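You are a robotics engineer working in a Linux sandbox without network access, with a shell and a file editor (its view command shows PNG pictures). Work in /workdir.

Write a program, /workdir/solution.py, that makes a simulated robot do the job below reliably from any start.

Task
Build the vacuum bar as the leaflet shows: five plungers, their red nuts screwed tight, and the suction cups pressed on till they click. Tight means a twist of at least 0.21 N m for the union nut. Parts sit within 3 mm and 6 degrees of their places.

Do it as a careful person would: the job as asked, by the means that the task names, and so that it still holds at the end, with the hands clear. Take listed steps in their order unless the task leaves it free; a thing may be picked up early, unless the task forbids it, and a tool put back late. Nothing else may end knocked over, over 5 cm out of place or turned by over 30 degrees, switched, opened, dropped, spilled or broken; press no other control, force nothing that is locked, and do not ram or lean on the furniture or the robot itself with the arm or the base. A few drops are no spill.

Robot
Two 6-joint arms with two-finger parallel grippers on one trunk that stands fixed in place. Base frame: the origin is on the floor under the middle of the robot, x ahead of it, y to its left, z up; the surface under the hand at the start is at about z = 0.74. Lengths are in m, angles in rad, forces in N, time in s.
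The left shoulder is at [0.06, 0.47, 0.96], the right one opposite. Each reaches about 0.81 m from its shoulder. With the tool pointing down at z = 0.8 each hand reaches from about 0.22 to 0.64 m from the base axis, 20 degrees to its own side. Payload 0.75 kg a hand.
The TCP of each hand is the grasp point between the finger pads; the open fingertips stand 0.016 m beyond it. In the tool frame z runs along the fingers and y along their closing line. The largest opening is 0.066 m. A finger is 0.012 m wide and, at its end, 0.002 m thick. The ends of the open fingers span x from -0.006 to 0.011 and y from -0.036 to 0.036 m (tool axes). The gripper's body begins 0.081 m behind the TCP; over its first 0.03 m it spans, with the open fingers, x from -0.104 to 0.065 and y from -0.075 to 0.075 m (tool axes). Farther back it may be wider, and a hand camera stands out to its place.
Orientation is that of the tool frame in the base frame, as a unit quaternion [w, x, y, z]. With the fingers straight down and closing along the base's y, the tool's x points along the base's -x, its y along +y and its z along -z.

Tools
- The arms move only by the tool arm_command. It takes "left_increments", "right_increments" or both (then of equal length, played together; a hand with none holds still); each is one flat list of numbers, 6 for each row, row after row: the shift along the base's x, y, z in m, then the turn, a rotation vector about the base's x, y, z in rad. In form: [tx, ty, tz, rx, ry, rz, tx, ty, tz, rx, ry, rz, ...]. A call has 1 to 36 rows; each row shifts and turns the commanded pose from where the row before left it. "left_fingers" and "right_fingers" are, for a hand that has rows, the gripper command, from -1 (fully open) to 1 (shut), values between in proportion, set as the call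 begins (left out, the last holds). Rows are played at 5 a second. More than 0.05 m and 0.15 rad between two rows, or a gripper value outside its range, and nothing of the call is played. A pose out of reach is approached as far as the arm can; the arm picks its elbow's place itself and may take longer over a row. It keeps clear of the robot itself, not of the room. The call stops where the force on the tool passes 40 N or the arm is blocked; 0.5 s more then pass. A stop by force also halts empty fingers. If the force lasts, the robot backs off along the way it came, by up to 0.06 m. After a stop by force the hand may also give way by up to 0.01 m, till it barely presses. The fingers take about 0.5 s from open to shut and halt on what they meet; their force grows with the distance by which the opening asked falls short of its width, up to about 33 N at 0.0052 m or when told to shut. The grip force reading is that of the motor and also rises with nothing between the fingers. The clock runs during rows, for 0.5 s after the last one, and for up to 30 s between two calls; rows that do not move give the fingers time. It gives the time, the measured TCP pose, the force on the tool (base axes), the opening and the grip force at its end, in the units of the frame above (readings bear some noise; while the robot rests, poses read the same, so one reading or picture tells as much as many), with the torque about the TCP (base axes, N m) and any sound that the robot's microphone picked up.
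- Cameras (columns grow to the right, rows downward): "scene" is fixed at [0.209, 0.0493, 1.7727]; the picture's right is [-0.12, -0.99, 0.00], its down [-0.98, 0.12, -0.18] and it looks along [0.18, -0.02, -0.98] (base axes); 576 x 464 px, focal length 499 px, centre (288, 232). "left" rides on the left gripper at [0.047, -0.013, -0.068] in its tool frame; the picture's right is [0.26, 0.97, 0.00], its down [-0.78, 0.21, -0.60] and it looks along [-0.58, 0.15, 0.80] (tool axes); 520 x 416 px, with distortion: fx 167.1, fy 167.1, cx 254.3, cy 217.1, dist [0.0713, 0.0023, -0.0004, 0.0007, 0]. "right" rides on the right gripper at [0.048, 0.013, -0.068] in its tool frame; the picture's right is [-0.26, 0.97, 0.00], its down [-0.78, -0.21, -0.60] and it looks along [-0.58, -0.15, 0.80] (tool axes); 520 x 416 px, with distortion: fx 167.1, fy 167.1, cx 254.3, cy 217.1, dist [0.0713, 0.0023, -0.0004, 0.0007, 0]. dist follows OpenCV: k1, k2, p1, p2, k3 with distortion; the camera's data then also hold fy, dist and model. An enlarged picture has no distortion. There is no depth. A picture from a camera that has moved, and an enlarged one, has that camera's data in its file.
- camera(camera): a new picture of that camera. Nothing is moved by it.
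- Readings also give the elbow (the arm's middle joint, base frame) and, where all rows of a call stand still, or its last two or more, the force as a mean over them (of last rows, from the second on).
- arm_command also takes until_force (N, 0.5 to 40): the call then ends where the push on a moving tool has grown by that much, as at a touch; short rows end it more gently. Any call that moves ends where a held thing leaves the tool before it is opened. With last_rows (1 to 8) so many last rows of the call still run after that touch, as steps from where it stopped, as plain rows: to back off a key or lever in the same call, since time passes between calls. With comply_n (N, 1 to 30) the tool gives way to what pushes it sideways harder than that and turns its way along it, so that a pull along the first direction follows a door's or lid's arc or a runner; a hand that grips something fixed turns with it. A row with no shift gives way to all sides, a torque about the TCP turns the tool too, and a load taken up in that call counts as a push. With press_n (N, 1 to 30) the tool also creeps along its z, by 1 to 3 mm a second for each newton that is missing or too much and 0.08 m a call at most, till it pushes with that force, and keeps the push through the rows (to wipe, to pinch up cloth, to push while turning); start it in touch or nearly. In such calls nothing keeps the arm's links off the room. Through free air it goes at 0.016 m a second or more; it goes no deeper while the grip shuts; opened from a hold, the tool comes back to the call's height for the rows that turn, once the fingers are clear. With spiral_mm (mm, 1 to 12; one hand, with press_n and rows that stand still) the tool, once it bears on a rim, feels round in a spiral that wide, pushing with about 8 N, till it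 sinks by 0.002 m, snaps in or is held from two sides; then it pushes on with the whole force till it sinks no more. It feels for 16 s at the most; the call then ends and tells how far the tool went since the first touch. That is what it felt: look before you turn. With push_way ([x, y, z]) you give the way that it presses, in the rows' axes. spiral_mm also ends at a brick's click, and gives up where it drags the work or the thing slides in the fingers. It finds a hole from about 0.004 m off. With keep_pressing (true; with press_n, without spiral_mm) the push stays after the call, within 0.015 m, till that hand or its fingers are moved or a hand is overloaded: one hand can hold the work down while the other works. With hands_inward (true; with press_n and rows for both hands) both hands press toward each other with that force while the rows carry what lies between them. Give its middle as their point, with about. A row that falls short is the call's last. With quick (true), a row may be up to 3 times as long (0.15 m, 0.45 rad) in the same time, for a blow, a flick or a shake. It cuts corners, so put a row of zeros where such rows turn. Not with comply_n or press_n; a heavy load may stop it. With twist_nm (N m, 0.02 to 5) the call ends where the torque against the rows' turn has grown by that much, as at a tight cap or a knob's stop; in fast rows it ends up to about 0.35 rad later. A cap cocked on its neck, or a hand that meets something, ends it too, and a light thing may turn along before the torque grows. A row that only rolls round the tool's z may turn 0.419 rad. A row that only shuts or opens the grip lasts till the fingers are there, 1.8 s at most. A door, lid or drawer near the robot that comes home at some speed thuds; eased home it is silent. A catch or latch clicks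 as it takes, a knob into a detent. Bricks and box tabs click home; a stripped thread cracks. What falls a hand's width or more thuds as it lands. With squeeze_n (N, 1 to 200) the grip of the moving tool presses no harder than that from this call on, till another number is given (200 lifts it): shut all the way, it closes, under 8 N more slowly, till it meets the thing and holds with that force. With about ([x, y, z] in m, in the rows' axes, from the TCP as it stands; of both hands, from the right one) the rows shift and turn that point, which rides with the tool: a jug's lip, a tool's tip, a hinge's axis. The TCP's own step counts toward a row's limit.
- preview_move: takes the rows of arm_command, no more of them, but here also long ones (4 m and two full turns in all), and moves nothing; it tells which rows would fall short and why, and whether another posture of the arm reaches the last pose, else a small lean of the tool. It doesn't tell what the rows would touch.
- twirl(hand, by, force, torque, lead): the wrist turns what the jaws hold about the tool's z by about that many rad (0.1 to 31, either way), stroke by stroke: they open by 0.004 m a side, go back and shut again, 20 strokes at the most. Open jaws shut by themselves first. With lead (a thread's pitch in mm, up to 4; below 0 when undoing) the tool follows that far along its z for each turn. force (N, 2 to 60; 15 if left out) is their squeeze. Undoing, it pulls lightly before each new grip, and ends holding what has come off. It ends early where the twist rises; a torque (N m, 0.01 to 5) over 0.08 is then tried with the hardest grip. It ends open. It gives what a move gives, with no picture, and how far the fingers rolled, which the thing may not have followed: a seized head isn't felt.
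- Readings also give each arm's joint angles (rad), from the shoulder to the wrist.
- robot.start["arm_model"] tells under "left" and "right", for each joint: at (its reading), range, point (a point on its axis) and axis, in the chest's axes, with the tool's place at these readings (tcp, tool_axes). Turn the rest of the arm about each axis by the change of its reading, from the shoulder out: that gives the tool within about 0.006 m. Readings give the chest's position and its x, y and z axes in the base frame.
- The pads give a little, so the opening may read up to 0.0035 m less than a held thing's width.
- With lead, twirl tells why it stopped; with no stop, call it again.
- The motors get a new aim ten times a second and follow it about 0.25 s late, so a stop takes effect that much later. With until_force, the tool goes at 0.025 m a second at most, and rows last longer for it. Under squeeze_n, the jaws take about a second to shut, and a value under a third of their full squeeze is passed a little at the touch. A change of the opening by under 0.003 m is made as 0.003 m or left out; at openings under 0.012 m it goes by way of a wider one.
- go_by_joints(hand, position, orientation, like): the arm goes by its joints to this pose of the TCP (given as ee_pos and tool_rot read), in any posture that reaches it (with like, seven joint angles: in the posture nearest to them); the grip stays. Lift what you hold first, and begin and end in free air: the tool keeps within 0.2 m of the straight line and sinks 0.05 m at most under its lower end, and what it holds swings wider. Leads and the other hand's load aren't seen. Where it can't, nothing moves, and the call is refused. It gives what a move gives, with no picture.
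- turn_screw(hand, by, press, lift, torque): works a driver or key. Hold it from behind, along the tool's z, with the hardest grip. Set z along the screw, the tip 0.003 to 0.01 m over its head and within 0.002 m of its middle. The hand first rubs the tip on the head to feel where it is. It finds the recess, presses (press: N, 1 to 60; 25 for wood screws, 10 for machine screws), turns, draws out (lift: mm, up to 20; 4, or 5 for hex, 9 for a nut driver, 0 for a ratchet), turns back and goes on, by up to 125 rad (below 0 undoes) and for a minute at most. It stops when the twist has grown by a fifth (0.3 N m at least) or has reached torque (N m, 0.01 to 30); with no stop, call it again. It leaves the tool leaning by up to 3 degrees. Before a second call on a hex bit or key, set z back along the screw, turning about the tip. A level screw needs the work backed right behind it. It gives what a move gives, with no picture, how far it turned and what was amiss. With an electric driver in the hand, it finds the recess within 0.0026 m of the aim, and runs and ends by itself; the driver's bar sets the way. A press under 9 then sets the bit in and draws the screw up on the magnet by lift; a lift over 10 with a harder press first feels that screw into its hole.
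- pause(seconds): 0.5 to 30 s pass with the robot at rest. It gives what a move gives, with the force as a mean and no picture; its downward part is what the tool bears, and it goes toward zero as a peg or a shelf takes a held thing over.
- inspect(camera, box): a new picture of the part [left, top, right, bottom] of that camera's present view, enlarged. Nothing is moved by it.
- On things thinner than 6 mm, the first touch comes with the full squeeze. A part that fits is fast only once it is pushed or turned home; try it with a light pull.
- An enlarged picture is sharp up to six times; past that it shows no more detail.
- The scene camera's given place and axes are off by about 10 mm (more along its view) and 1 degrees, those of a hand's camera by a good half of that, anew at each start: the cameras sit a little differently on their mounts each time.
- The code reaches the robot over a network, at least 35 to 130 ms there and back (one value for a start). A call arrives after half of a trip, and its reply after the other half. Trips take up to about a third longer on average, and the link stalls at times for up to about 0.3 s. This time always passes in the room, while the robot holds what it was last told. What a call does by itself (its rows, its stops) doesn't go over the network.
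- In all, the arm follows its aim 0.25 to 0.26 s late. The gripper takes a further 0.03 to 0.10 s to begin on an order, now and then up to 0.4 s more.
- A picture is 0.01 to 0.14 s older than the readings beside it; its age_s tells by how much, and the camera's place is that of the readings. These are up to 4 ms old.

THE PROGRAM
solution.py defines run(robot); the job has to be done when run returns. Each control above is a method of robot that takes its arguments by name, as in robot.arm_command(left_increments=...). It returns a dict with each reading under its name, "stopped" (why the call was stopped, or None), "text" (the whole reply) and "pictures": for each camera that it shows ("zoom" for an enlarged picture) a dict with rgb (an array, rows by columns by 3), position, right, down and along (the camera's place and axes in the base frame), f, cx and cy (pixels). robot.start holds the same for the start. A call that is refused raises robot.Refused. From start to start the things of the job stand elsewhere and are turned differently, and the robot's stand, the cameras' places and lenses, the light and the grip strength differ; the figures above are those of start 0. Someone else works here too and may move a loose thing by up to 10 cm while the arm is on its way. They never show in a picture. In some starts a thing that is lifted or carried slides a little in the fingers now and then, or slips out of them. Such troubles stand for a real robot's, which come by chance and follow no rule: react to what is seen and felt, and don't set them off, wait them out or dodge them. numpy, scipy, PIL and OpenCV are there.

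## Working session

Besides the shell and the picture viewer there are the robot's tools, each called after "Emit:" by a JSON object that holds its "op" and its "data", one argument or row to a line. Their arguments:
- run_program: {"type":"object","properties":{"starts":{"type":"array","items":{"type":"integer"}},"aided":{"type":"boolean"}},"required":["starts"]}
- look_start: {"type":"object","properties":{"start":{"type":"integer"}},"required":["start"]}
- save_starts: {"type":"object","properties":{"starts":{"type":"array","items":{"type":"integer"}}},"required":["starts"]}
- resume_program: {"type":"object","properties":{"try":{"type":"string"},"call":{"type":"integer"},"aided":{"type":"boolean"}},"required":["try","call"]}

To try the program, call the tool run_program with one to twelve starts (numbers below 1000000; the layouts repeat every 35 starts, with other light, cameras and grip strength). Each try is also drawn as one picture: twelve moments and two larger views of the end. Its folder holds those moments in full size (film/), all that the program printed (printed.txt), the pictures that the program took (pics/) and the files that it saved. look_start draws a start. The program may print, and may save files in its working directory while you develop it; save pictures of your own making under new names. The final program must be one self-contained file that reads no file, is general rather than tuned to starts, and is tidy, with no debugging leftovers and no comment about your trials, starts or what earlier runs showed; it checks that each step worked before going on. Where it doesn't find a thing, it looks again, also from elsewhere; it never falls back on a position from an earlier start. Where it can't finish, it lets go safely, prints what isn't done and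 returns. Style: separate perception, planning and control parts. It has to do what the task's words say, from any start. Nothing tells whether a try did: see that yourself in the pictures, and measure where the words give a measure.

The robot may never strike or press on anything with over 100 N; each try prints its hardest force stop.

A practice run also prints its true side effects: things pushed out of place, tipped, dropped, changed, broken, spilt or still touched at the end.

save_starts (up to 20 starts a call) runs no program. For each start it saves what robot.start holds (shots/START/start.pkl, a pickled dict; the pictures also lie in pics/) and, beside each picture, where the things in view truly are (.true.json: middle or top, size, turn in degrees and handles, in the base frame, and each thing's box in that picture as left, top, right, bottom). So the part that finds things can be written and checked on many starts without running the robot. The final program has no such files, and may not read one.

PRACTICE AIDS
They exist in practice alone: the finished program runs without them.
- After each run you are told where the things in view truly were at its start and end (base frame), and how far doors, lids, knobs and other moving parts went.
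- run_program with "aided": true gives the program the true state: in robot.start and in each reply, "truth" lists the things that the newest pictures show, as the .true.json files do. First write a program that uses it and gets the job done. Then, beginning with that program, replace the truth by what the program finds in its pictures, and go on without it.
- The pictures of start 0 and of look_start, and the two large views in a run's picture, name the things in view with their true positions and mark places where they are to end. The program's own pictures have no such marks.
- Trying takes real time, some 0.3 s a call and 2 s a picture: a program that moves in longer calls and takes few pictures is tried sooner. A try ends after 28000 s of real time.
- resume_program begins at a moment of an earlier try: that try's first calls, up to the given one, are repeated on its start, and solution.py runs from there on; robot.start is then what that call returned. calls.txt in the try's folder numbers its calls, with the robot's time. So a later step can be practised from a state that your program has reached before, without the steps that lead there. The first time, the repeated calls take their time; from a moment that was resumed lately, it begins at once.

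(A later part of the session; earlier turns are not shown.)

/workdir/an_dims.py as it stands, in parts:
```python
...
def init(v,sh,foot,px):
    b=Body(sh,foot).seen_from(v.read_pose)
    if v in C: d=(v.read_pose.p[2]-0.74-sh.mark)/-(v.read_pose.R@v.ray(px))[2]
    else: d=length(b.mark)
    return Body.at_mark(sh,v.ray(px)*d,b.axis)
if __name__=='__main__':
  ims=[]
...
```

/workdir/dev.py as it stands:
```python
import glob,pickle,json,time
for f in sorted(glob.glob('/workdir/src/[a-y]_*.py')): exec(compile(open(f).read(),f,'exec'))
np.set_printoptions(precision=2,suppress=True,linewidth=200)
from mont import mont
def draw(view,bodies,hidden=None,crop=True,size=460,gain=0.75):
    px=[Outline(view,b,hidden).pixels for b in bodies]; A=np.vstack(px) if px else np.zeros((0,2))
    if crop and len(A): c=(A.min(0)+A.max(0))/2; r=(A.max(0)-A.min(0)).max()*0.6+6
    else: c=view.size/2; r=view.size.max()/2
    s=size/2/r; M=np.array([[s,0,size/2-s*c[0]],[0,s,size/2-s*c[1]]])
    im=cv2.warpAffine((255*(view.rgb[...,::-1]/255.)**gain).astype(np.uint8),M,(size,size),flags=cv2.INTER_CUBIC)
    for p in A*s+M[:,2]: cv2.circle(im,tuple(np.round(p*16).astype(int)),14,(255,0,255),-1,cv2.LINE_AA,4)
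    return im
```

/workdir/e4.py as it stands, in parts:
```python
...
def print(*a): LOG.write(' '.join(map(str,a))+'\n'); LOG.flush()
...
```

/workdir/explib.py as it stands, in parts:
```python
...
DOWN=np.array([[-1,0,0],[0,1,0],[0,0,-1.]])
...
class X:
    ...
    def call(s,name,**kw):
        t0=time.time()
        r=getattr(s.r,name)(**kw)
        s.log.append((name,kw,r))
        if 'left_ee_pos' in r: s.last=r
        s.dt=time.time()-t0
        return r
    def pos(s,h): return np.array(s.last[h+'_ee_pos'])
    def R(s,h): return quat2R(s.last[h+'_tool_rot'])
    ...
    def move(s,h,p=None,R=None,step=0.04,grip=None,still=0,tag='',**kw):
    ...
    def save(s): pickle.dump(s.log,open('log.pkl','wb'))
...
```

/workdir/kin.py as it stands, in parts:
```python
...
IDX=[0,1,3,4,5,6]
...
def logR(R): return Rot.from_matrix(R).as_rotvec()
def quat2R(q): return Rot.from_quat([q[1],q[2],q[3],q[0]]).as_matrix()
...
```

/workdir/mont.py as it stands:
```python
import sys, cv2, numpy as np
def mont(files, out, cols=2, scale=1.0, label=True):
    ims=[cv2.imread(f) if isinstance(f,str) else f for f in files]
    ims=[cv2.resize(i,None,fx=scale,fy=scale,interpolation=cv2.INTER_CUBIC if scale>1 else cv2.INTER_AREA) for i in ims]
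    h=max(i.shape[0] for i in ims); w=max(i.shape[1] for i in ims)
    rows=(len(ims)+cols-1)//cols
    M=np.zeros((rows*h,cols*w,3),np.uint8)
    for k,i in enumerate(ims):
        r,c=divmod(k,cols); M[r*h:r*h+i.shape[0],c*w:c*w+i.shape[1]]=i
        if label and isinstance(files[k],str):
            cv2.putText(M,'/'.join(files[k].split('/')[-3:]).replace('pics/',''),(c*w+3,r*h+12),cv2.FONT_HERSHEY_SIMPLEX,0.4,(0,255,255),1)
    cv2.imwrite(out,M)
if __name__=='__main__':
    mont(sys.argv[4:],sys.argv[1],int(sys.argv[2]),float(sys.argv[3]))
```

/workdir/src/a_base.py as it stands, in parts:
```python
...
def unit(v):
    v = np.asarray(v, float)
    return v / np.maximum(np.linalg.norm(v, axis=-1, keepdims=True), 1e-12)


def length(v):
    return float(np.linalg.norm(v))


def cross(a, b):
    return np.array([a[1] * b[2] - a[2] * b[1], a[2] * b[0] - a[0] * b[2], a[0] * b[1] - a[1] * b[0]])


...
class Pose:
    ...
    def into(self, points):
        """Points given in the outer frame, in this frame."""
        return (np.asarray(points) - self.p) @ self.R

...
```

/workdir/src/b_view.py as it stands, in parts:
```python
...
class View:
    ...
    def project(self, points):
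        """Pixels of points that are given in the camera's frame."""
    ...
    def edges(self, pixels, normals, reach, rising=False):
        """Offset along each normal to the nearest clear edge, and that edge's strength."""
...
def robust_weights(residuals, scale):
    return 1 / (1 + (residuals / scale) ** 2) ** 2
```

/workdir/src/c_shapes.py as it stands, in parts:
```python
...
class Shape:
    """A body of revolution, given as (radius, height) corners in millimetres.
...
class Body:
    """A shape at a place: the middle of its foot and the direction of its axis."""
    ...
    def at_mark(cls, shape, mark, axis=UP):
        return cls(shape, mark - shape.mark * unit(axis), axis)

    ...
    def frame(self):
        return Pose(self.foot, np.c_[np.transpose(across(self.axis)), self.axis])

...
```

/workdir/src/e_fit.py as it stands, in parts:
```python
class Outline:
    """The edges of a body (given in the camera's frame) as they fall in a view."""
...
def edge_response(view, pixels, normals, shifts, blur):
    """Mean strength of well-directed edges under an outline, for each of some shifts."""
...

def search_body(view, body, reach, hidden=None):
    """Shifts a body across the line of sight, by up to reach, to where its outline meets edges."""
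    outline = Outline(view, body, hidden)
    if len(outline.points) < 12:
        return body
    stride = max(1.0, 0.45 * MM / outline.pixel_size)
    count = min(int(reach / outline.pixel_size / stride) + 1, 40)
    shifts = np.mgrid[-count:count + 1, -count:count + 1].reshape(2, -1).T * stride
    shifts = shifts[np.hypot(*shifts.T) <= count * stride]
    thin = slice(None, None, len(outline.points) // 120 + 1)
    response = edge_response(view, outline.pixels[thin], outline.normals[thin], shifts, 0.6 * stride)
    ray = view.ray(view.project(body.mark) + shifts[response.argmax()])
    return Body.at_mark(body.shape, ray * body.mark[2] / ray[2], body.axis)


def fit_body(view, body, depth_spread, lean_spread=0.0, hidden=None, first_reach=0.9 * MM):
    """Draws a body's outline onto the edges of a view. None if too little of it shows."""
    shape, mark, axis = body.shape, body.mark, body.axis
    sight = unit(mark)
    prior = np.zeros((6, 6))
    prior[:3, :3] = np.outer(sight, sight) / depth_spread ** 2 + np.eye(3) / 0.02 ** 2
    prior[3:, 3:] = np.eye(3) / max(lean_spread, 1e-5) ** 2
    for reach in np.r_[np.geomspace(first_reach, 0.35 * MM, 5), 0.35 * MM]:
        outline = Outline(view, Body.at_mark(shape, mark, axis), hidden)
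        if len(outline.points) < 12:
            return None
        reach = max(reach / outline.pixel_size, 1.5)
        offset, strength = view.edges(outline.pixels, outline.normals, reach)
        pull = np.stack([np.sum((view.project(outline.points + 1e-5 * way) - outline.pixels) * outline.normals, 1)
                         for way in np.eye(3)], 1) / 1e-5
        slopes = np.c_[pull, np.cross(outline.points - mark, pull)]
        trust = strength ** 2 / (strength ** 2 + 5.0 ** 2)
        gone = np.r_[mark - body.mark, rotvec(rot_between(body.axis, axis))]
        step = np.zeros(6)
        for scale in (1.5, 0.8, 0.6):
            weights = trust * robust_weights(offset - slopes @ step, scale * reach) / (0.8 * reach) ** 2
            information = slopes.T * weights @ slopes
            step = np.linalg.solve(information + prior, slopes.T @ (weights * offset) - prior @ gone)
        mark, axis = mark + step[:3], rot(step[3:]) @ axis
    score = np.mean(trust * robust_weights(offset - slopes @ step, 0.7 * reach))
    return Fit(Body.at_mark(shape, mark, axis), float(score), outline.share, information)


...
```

View /workdir/tmp/a.png

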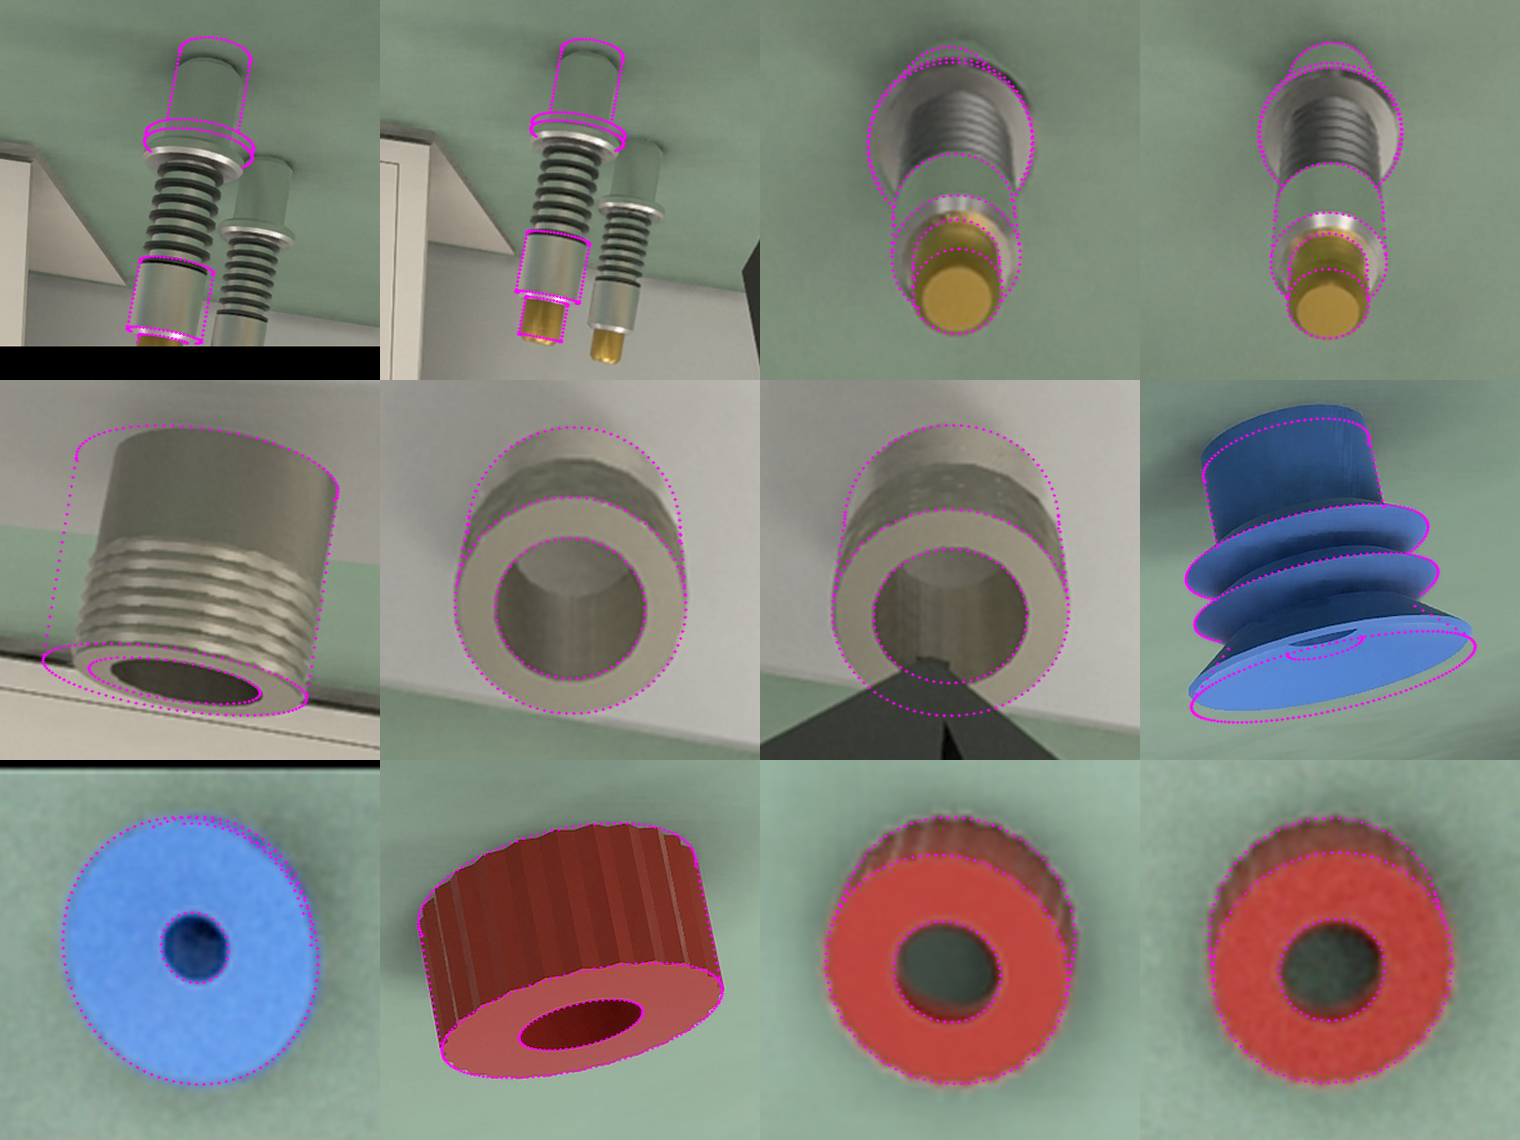

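```bash
cd /workdir; python3 - <<'EOF'
s=open('src/e_fit.py').read()
a=s.index('def search_body'); b=s.index('def fit_body')
s=s[:a]+'''def search_body(view, body, reach, depth_reach=0.0, hidden=None):
    """Moves a body across and along the line of sight to where its outline best meets edges."""
    best, depth = (-np.inf, body), length(body.mark)
    steps = min(int(depth_reach / depth / 0.03), 5)
    for scale in 1 + 0.03 * np.arange(-steps, steps + 1):
        mark = body.mark * scale
        outline = Outline(view, Body.at_mark(body.shape, mark, body.axis), hidden)
        if len(outline.points) < 12:
            continue
        stride = max(1.0, 0.45 * MM / outline.pixel_size)
        count = min(int(reach / outline.pixel_size / stride) + 1, 36)
        shifts = np.mgrid[-count:count + 1, -count:count + 1].reshape(2, -1).T * stride
        shifts = shifts[np.hypot(*shifts.T) <= count * stride]
        thin = slice(None, None, len(outline.points) // 120 + 1)
        response = edge_response(view, outline.pixels[thin], outline.normals[thin], shifts, 0.6 * stride)
        if response.max() > best[0]:
            ray = view.ray(view.project(mark) + shifts[response.argmax()])
            best = response.max(), Body.at_mark(body.shape, ray * mark[2] / ray[2], body.axis)
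    return best[1]


'''+s[b:]
open('src/e_fit.py','w').write(s)
EOF
cat > an_dims2.py <<'EOF'
exec(open('an_dims.py').read().split("if __name__")[0])
from scipy.optimize import least_squares
def mk(name,p):
    if name=='plunger':
        rs,z1,rf,zf0,zf1,rv_,zs0,zs1,rb,zb0,zb1,rt,zt,rk,rf2,zf2=p
        return Shape(name,[(0,0),(5,0),(rs,z1),(rs,zf0-.5),(rf,zf0),(rf,zf1),(rf2,zf2),(5.5,zf2),(5.5,zs0),(rv_,zs0),(rv_,zs1),(rk,zb0),(rb,zb0),(rb,zb1),(rt,zt),(0,zt)],[(rs,z1),(rf,zf0),(rf,zf1),(rf2,zf2),(rv_,zs0),(rv_,zs1),(rb,zb0),(rb,zb1),(rt,zt)],[(rs,z1,rs,zf0-.5),(rv_,zs0,rv_,zs1),(rb,zb0,rb,zb1)],42)
    if name=='socket':
        r0,z0,r1,z1,ri,rt,zt=p
        return Shape(name,[(ri,z0),(r0,z0),(r0,zt),(rt,zt),(r1,z1),(ri,z1)],[(r0,z0),(r1,z1),(ri,z1)],[(r0,z0,r0,zt),(rt,zt,rt,z1-1)],14)
    if name=='cup':
        r0,z0,r1,z1,r2,z2,r3,z3,ri,zi,z4,rn,zn=p
        return Shape(name,[(0,z0),(r0,z0),(r0,z1-2),(r1,z1),(9.5,(z1+z2)/2),(r2,z2),(rn,zn),(r3,z3),(r3,z4),(ri,zi),(0,zi)],[(r0,z0),(r1,z1),(r2,z2),(r3,z4),(ri,zi)],[(r0,z0,r0,z1-2),(rn,zn,r3,z3)],20)
    if name=='nut':
        r,z0,z1,ri=p
        return Shape(name,[(10,z0),(r,z0),(r,z1),(ri,z1),(ri,11),(10,11)],[(r,z0),(r,z1),(ri,z1)],[(r,z0,r,z1)],12)
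INIT=dict(plunger=([6,1,9,16.5,18,6,38,49.3,4,50,57,3,58,5.3,8.2,19],[0.01,.5,.5,1,1,.5,1,1,.5,1,1,.5,0.01,.2,.5,1]),socket=([9.7,0,10,16,6.5,10,8],[.5,1,0.01,.01,.5,.5,.1]),
 cup=([9,0,13,11.5,13,16.5,15,24.3,3.7,22,25,10,20],[.5,.01,1,1,1,1,.01,.5,.5,1,1,1,.2]),nut=([14.7,0,14,6.5],[.5,.01,.01,.5]))
ims=[]
for name,(p0,sg) in INIT.items():
    p=np.array(p0,float); sh=mk(name,p); cs=[c for c in cases if c[1].name==name]
    bs=[search_body(v,init(v,sh,foot,px),0.004,0.02) for v,_,foot,px in cs]
    for it in range(10):
        sh=mk(name,p); H=np.diag(1/np.array(sg)**2); g=-H@(p-p0); sc=[]
        for k,c in enumerate(cs):
            v=c[0]; f=fit_body(v,Body(sh,bs[k].foot,bs[k].axis),0.02,0.05,first_reach=0.001 if it<3 else 0.0005); b=bs[k]=f.body; sc.append(f.score)
            o=Outline(v,b); reach=max((0.8 if it<3 else 0.4)*MM/o.pixel_size,1.5); off,s=v.edges(o.pixels,o.normals,reach); w=s**2/(s**2+25)*robust_weights(off,0.7*reach)/(0.5*reach)**2
            pull=np.stack([np.sum((v.project(o.points+1e-5*e)-o.pixels)*o.normals,1) for e in np.eye(3)],1)/1e-5; Jp=np.c_[pull,np.cross(o.points-b.mark,pull)]
            loc=b.frame.into(o.points); rr=np.hypot(loc[:,0],loc[:,1]); zz=loc[:,2]; rad=unit(np.c_[loc[:,:2],0*rr])@b.frame.R.T; dr=(pull*rad).sum(1); dz=pull@b.axis; Js=[]
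            for j in range(len(p)):
                s2=mk(name,p+0.01*np.eye(len(p))[j]); d=np.zeros(len(rr))
                for F,F2 in zip(sh.flanks,s2.flanks):
                    t=(zz-F[1])/(F[3]-F[1]); m=(abs(F[0]+t*(F[2]-F[0])-rr)<1e-6)&(t>0)&(t<1); D=(F2-F)/.01; d[m]=(dr*(D[0]+t*(D[2]-D[0]))+dz*(D[1]+t*(D[3]-D[1])))[m]
                for R_,R2 in zip(sh.rims,s2.rims):
                    m=np.hypot(rr-R_[0],zz-R_[1])<1e-6; D=(R2-R_)/.01; d[m]=(dr*D[0]+dz*D[1])[m]
                Js.append(d)
            Js=np.array(Js).T; A_=Jp.T*w@Jp+np.diag([1e3]*3+[1e3]*3); Bm=Jp.T*w@Js
            H+=Js.T*w@Js-Bm.T@np.linalg.solve(A_,Bm); g+=Js.T@(w*off)-Bm.T@np.linalg.solve(A_,Jp.T@(w*off))
        p=p+np.linalg.solve(H,g)
    print(name,p.round(2).tolist(),np.round(sc,2))
    ims+=[draw(c[0],[b],size=380) for c,b in zip(cs,bs)]
mont([ims[i] for i in (0,1,3,4,5,7,9,11)],'tmp/a.png',4)
EOF
python3 an_dims2.py
```

```text
plunger [6.0, 0.69, 9.09, 16.26, 17.75, 6.07, 37.67, 48.9, 3.93, 49.95, 57.06, 3.05, 58.0, 5.3, 8.38, 18.71] [0.68 0.68 0.68 0.53 0.58]
socket [9.99, -0.69, 10.0, 16.0, 6.62, 10.17, 8.0] [0.72 0.65 0.58 0.62]
cup [9.21, -0.0, 13.33, 12.82, 13.37, 18.01, 15.0, 24.81, 3.67, 22.73, 25.8, 8.97, 20.05] [0.81 0.75 0.86 0.71]
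nut [15.15, 0.0, 14.0, 6.52] [0.75 0.8  0.83 0.82]
```

View /workdir/tmp/a.png

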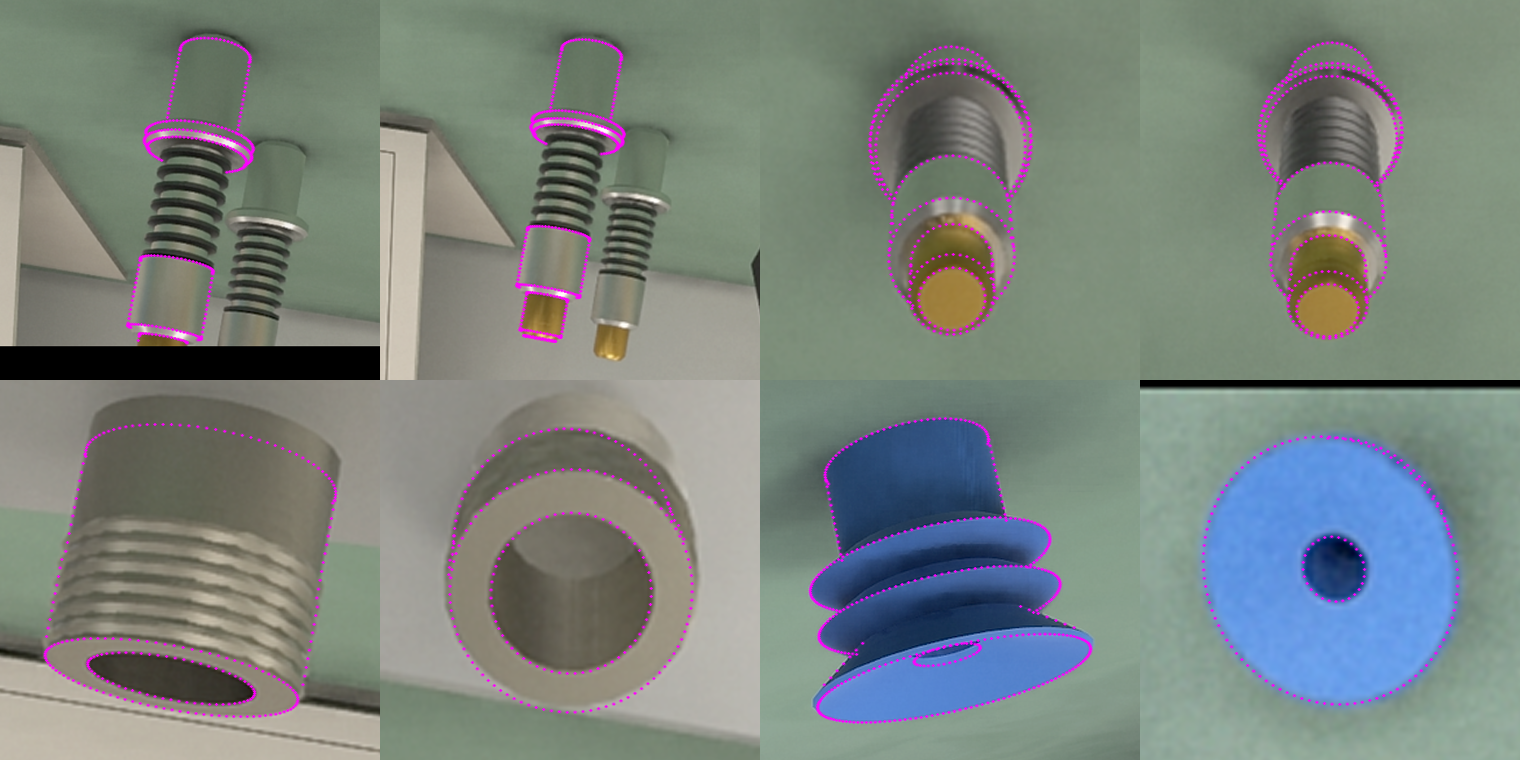

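```bash
cd /workdir; python3 - <<'EOF'
s=open('an_dims2.py').read()
s=s.replace("[(r0,z0),(r1,z1),(ri,z1)],[(r0,z0,r0,zt),(rt,zt,rt,z1-1)],14)","[(r0,z0),(rt,zt),(r1,z1),(ri,z1)],[(r0,z0,r0,zt),(rt,zt,rt,z1-1)],14)")
s=s.replace("socket=([9.7,0,10,16,6.5,10,8],[.5,1,0.01,.01,.5,.5,.1])","socket=([10,-4,9.7,16,6.5,10.2,6],[.01,1,0.5,.01,.5,.5,1])")
s=s.replace("r0,z0,r1,z1,r2,z2,r3,z3,ri,zi,z4,rn,zn=p","r0,z0,r1,z1,r2,z2,r3,z3,ri,zi,z4,rn,zn,r4=p").replace("(r3,z3),(r3,z4),(ri,zi),(0,zi)],[(r0,z0),(r1,z1),(r2,z2),(r3,z4),(ri,zi)]","(r3,z3),(r4,z4),(ri,zi),(0,zi)],[(r0,z0),(r1,z1),(r2,z2),(r3,z3),(r4,z4),(ri,zi)]")
s=s.replace("cup=([9,0,13,11.5,13,16.5,15,24.3,3.7,22,25,10,20],[.5,.01,1,1,1,1,.01,.5,.5,1,1,1,.2])","cup=([9,0,13,12.5,13,17.5,15,24.3,3.6,22,25,9,20,14.5],[.5,.01,1,1,1,1,.3,.5,.5,1,.01,1,.2,.3])")
s=s.replace("nut=([14.7,0,14,6.5],[.5,.01,.01,.5])","nut=([14.7,0,14,6.5],[.01,.01,.5,.5])").replace("(0,1,3,4,5,7,9,11)","(5,7,9,11)")
open('an_dims2.py','w').write(s)
EOF
python3 an_dims2.py
```

```text
plunger [6.0, 0.69, 9.09, 16.26, 17.75, 6.07, 37.67, 48.9, 3.93, 49.95, 57.06, 3.05, 58.0, 5.3, 8.38, 18.71] [0.68 0.68 0.68 0.53 0.58]
socket [10.0, -3.09, 9.99, 16.0, 6.64, 10.28, 6.8] [0.81 0.74 0.73 0.65]
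cup [9.04, 0.0, 13.06, 12.71, 13.05, 17.8, 15.12, 25.0, 3.68, 22.44, 25.0, 9.2, 19.99, 15.12] [0.83 0.82 0.76 0.76]
nut [14.7, 0.0, 13.58, 6.32] [0.76 0.81 0.83 0.81]
```

View /workdir/tmp/a.png

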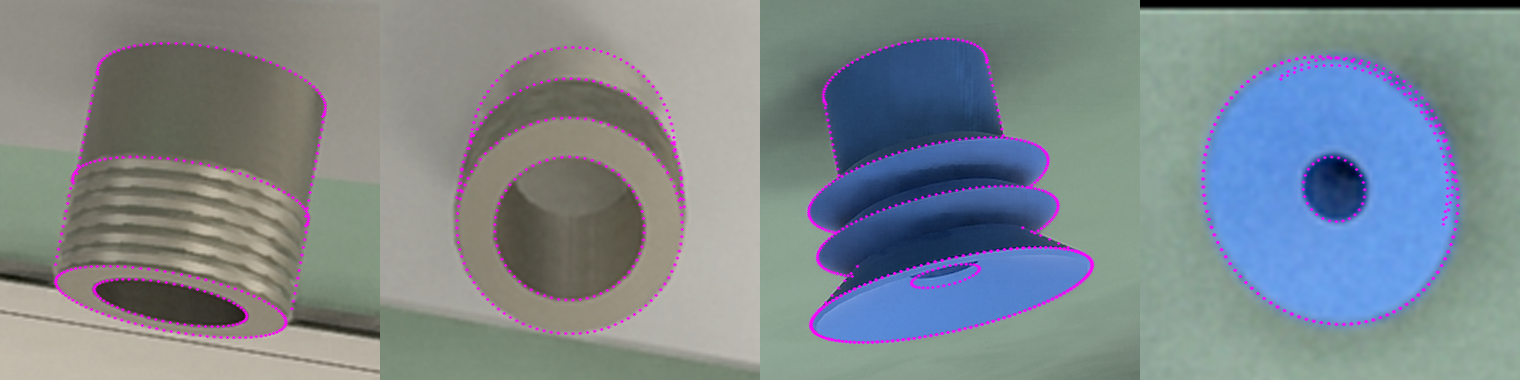

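```bash
cd /workdir
python3 - <<'EOF'
import pickle,numpy as np
from kin import *
np.set_printoptions(precision=1,suppress=True,linewidth=200)
L=pickle.load(open('runs/005_start0/log.pkl','rb')); h='right'
pp=None
for i,(n,kw,r) in enumerate(L):
    if n!='arm_command' or h+'_increments' not in kw: continue
    p=np.array(r[h+'_ee_pos']); R=quat2R(r[h+'_tool_rot']); rows=np.reshape(kw[h+'_increments'],(-1,6))
    if 40<=i<=53 or 64<=i<=69: print(i,len(rows),'cmd',rows.sum(0)*1000,'got',np.r_[p-pp,logR(R@RR.T)]*1000)
    pp,RR=p,R
EOF
```

```text
40 1 cmd [-1.5  0.4  0.3  0.3  2.7 -0.7] got [-1.3 -0.1  0.   0.   0.   0. ]
41 1 cmd [-1.5  0.4  0.3  0.3  2.7 -0.7] got [-2.1  1.2  0.1  0.1 -0.   2. ]
42 1 cmd [-1.5  0.4  0.3  0.2  2.7 -0.7] got [-1.5  0.1  0.3 -2.   8.  -1.9]
43 1 cmd [ 4.4 -1.3 -0.9 -0.8 -8.2  2.2] got [ 0.1 -0.3  0.1  0.   0.   0. ]
44 1 cmd [  7.2  -2.2  -1.5  -1.5 -13.6   3.8] got [  6.7  -3.4   1.2   2.1 -18.    7.9]
45 1 cmd [  7.2  -2.3  -1.5  -1.7 -13.5   3.9] got [  7.7  -2.2  -0.7   3.9 -16.1  -0.2]
46 1 cmd [  7.2  -2.4  -1.5  -1.9 -13.4   4. ] got [  7.   -1.7  -1.2  -3.9 -12.    6. ]
47 1 cmd [  7.2  -2.5  -1.5  -2.2 -13.4   4.1] got [  7.1  -3.2  -1.2  -0.  -12.    2. ]
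48 1 cmd [  7.1  -2.7  -1.5  -2.4 -13.3   4.2] got [  6.4  -1.8  -1.3  -2.  -18.    8. ]
49 1 cmd [  7.1  -2.8  -1.5  -2.6 -13.2   4.3] got [ 7.2 -2.7 -1.7 -4.  -8.  -0. ]
50 1 cmd [  7.1  -2.9  -1.5  -2.9 -13.1   4.4] got [  7.   -2.9  -2.5  -6.  -14.    8. ]
51 2 cmd [-14.2   5.6   3.    5.5  26.4  -8.6] got [-8.6  7.  -1.9  2.  18.  -6. ]
52 2 cmd [-14.3   5.2   3.    4.6  26.7  -8.3] got [-14.5   4.3   2.7   2.   28.   -8. ]
53 2 cmd [-14.4   4.8   3.1   3.6  26.9  -7.9] got [-14.7   4.7   3.4   3.9  28.  -12.1]
64 1 cmd [  8.1  -3.7  -1.6  -4.1 -17.3  -1.2] got [  6.   -3.4   2.4  -1.6 -18.1  -1.9]
65 1 cmd [  8.1  -3.8  -1.6  -4.4 -17.3  -1.1] got [  8.9  -2.7   3.8   1.3 -27.5  -1.1]
66 1 cmd [  8.   -3.9  -1.6  -4.6 -17.2  -1.1] got [  8.4  -5.1  -2.2  -4.2 -12.4  -0.2]
67 1 cmd [  7.9  -4.1  -1.6  -4.9 -17.2  -1. ] got [  7.2  -3.7  -2.   -7.1 -20.1  -3.2]
68 1 cmd [  7.9  -4.2  -1.6  -5.2 -17.1  -1. ] got [  8.8  -4.5  -0.7   0.1 -12.9   0.5]
69 1 cmd [  7.8  -4.3  -1.5  -5.5 -17.1  -0.9] got [  8.9  -3.8  -0.9  -7.1 -22.8   0.9]
```

```bash
cd /workdir; cat > e5.py <<'EOF'
LOG=open('out.txt','w')
def print(*a): LOG.write(' '.join(map(str,a))+'\n'); LOG.flush()
def run(robot):
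    x=X(robot); h='right'
    x.move(h,[0.36,-0.25,0.93],DOWN,grip=-1)
    def step(rows,tag):
        q0=np.array(x.last[h+'_joint angles']); p0=x.pos(h)
        x.call('arm_command',right_increments=[float(v) for r in rows for v in r])
        print('#',tag,np.round((x.pos(h)-p0)*1000,1),np.round((np.array(x.last[h+'_joint angles'])-q0)[IDX]*1000).astype(int))
    step([[0.02,0,-0.01,0,0,0]],'pre')
    for i in range(8): step([[0.005,0,-0.0025,0,0,0]],'t5')
    step([[0.0001,0,0,0,0,0]]*30,'30x0.1mm')
    step([[0.0003,0,0,0,0,0]]*10,'10x0.3mm')
    step([[0,0,0,0,0,0.05]],'pre')
    for i in range(8): step([[0,0,0,0,0,0.002]],'rz2')
    for i in range(6): step([[0,0,0,0,0,0.007]],'rz7')
    step([[0,0,0,0,0,0.001]]*30,'30xrz1')
    step([[0,0,0,0,0,0.003]]*30,'30xrz3')
    step([[0,0,0,0,0,0.0115]]*30,'30xrz11.5')
    step([[0,0,0,0,0.05,0]],'pre')
    for i in range(8): step([[0,0,0,0,0.0137,0]],'ry13.7')
    x.save()
EOF
cat explib.py kin.py e5.py > solution.py
```

```text
(no output)
```

Emit:
{"op": "run_program", "data": {
  "starts": [0]
}}

```text
start 0: the program ran to its end; ended at 59 s after 39 calls; force stops 0; side effects: none; picture: runs/007_start0/film.png
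truly, at the start (base frame, m): vacuum bar middle [0.444, 0.015, 0.773], turned -87.0 degrees; spring plunger middle [0.3, 0.062, 0.769], turned -174.0 degrees; spring plunger middle [0.621, 0.224, 0.769], turned -70.0 degrees; spring plunger middle [0.38, 0.322, 0.769], turned 131.0 degrees; spring plunger middle [0.669, 0.234, 0.769], turned 10.0 degrees; spring plunger middle [0.349, 0.181, 0.769], turned 105.0 degrees; union nut middle [0.28, 0.189, 0.747], turned 119.0 degrees; suction cup middle [0.535, -0.317, 0.752], turned 138.0 degrees; union nut middle [0.371, -0.33, 0.747], turned 79.0 degrees; suction cup middle [0.289, -0.184, 0.752], turned -104.0 degrees; union nut middle [0.34, -0.065, 0.747], turned 23.0 degrees; suction cup middle [0.574, -0.185, 0.752], turned 173.0 degrees; union nut middle [0.314, -0.236, 0.747], turned 9.0 degrees; suction cup middle [0.571, 0.03, 0.752], turned -174.0 degrees; union nut middle [0.276, -0.333, 0.747], turned -157.0 degrees; suction cup middle [0.551, -0.102, 0.752], turned 20.0 degrees
truly, at the end (base frame, m): vacuum bar middle [0.444, 0.015, 0.773], turned -87.0 degrees; spring plunger middle [0.3, 0.062, 0.769], turned -174.0 degrees; spring plunger middle [0.621, 0.224, 0.769], turned -70.0 degrees; spring plunger middle [0.38, 0.322, 0.769], turned 131.0 degrees; spring plunger middle [0.669, 0.234, 0.769], turned 10.0 degrees; spring plunger middle [0.349, 0.181, 0.769], turned 105.0 degrees; union nut middle [0.28, 0.189, 0.747], turned 119.0 degrees; suction cup middle [0.535, -0.317, 0.752], turned 138.0 degrees; union nut middle [0.371, -0.33, 0.747], turned 79.0 degrees; suction cup middle [0.289, -0.184, 0.752], turned -104.0 degrees; union nut middle [0.34, -0.065, 0.747], turned 23.0 degrees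; suction cup middle [0.574, -0.185, 0.752], turned 173.0 degrees; union nut middle [0.314, -0.236, 0.747], turned 9.0 degrees; suction cup middle [0.571, 0.03, 0.752], turned -174.0 degrees; union nut middle [0.276, -0.333, 0.747], turned -157.0 degrees; suction cup middle [0.551, -0.102, 0.752], turned 20.0 degrees
```

```bash
cd /workdir; R=$(ls -d runs/* | tail -1); grep '#' $R/out.txt
```

```text
# pre [ 14.8  -2.3 -14.6] [-28  61 -28   0 -17 -27]
# t5 [ 4.5  0.2 -1.9] [ -7  14 -12   0  -2  -7]
# t5 [ 5.4  1.1 -3. ] [ -6  19 -16   0  -3  -7]
# t5 [ 3.9  0.5 -2.1] [ -3  13 -12   0   0  -5]
# t5 [ 4.9 -0.2 -1.7] [ -7  14 -14   0   0  -7]
# t5 [ 5.2  0.1 -3.3] [ -7  17 -14   0  -6  -5]
# t5 [ 5.1  0.5 -2.2] [ -5  18 -17   0   0  -7]
# t5 [ 5.4 -0.7 -2.7] [ -9  15 -16   0   0  -9]
# t5 [ 4.2 -0.3 -3. ] [ -7  16 -10   0  -3  -7]
# 30x0.1mm [5.  1.  0.5] [ -3   9 -18   0   2  -3]
# 10x0.3mm [2.4 0.5 0.3] [ -2   7 -10   0   5  -2]
# pre [ 0.9 -1.1 -0.4] [ -7   1   0   6   0 -52]
# rz2 [0.  0.2 0. ] [ 2  0 -2 -4  0  0]
# rz2 [0.1 0.1 0.1] [0 0 0 0 0 0]
# rz2 [ 0.4  0.2 -0.5] [ 0  4 -5  0  3 -9]
# rz2 [ 0.3  0.  -0.1] [ 0  0  0  0 -1  0]
# rz2 [0.1 0.1 0. ] [ 0  2  0  0 -2  0]
# rz2 [ 0.1  0.1 -0.1] [ 0  0  0  2  0 -2]
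# rz2 [-0.9 -0.5  0.2] [ 0  0  0  0  7 -7]
# rz2 [0.7 0.5 0.1] [ 0  0  0  0 -4  0]
# rz7 [0.5 0.2 0.1] [  0   0   0   0  -5 -10]
# rz7 [-0.9 -0.6 -0.3] [ 0  0  0  0  5 -7]
# rz7 [0.  0.  0.1] [0 0 0 0 2 0]
# rz7 [0.5 0.3 0. ] [ 0  0  0  0 -3 -9]
# rz7 [0.3 0.1 0.1] [ 0  0  0 -2  0 -3]
# rz7 [-0.3  0.4  0. ] [  0   0   0   5   0 -14]
# 30xrz1 [0.2 0.  0. ] [  0   0  -2  -3   0 -27]
# 30xrz3 [ 0.7 -0.6  0.1] [ -2   0   0   2   0 -96]
# 30xrz11.5 [-1.6 -0.3  0.2] [  -2    1   -2    3    8 -345]
# pre [-0.5  0.   0.5] [-10  23 -36  26  56 -21]
# ry13.7 [-0.7  0.6 -0.3] [  0   7 -11   6  16  -2]
# ry13.7 [ 0.2  0.4 -0.1] [-6  5 -7 10  9 -9]
# ry13.7 [-0.2 -0.5 -0.2] [ -1   7 -10   4  14  -5]
# ry13.7 [ 0.1 -0.3 -0.2] [-4  7 -9  3 15 -3]
# ry13.7 [-0.1  0.6  0.5] [ -2   9 -16   7  21  -7]
# ry13.7 [ 1.  -0.6  0.6] [ -5  10 -15   9  21  -7]
# ry13.7 [ 0.5  0.2 -0.5] [-5  7 -9  9 11 -7]
# ry13.7 [-0.2  0.4 -0.3] [  0  11 -16   3  17   3]
```

```bash
cd /workdir && ls -la . src runs && wc -l src/*
```

```text
.:
total 108
drwxr-xr-x  8 agent agent 4096 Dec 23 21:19 .
drwxr-xr-x 22 root  root  4096 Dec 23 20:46 ..
-rw-r--r--  1 agent agent 1904 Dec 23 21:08 an_cal.py
-rw-r--r--  1 agent agent 1638 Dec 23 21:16 an_dims.py
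-rw-r--r--  1 agent agent 3355 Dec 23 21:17 an_dims2.py
-rw-r--r--  1 agent agent 3934 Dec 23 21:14 an_finger.py
-rw-r--r--  1 agent agent 1565 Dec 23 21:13 an_hand.py
-rw-r--r--  1 agent agent 2769 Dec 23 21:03 an_pose.py
-rw-r--r--  1 agent agent  786 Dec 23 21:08 an_rect.py
-rw-r--r--  1 agent agent  801 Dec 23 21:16 dev.py
-rw-r--r--  1 agent agent 1055 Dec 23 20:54 e1.py
-rw-r--r--  1 agent agent  776 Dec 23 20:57 e2.py
-rw-r--r--  1 agent agent 1707 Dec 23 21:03 e3.py
-rw-r--r--  1 agent agent  887 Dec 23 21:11 e4.py
-rw-r--r--  1 agent agent 1041 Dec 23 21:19 e5.py
-rw-r--r--  1 agent agent 2641 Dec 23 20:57 explib.py
-rw-r--r--  1 agent agent 1226 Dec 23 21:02 kin.py
-rw-r--r--  1 agent agent  821 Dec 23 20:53 mont.py
drwxr-xr-x  2 agent agent 4096 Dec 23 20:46 pics
drwxr-xr-x 10 agent agent 4096 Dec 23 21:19 runs
drwxr-xr-x 22 agent agent 4096 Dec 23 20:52 shots
-rw-r--r--  1 agent agent 4908 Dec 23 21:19 solution.py
drwxr-xr-x  2 agent agent 4096 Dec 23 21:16 src
drwxr-xr-x  3 agent agent 4096 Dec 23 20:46 start0
drwxr-xr-x  2 agent agent 4096 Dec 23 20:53 tmp

runs:
total 40
drwxr-xr-x 10 agent agent 4096 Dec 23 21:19 .
drwxr-xr-x  8 agent agent 4096 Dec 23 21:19 ..
drwxr-xr-x  4 agent agent 4096 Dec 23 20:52 002_start0
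drwxr-xr-x  4 agent agent 4096 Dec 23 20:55 003_start0
drwxr-xr-x  4 agent agent 4096 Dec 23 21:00 004_start0
drwxr-xr-x  4 agent agent 4096 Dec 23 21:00 004_start12
drwxr-xr-x  4 agent agent 4096 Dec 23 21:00 004_start4
drwxr-xr-x  4 agent agent 4096 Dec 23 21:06 005_start0
drwxr-xr-x  4 agent agent 4096 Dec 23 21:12 006_start4
drwxr-xr-x  4 agent agent 4096 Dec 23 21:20 007_start0

src:
total 40
drwxr-xr-x 2 agent agent 4096 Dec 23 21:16 .
drwxr-xr-x 8 agent agent 4096 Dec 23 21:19 ..
-rw-r--r-- 1 agent agent 3041 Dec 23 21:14 a_base.py
-rw-r--r-- 1 agent agent 3312 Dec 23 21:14 b_view.py
-rw-r--r-- 1 agent agent 4161 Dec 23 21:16 c_shapes.py
-rw-r--r-- 1 agent agent  978 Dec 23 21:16 d_dims.py
-rw-r--r-- 1 agent agent 8534 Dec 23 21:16 e_fit.py
  110 src/a_base.py
   66 src/b_view.py
   90 src/c_shapes.py
   23 src/d_dims.py
  164 src/e_fit.py
  453 total
```

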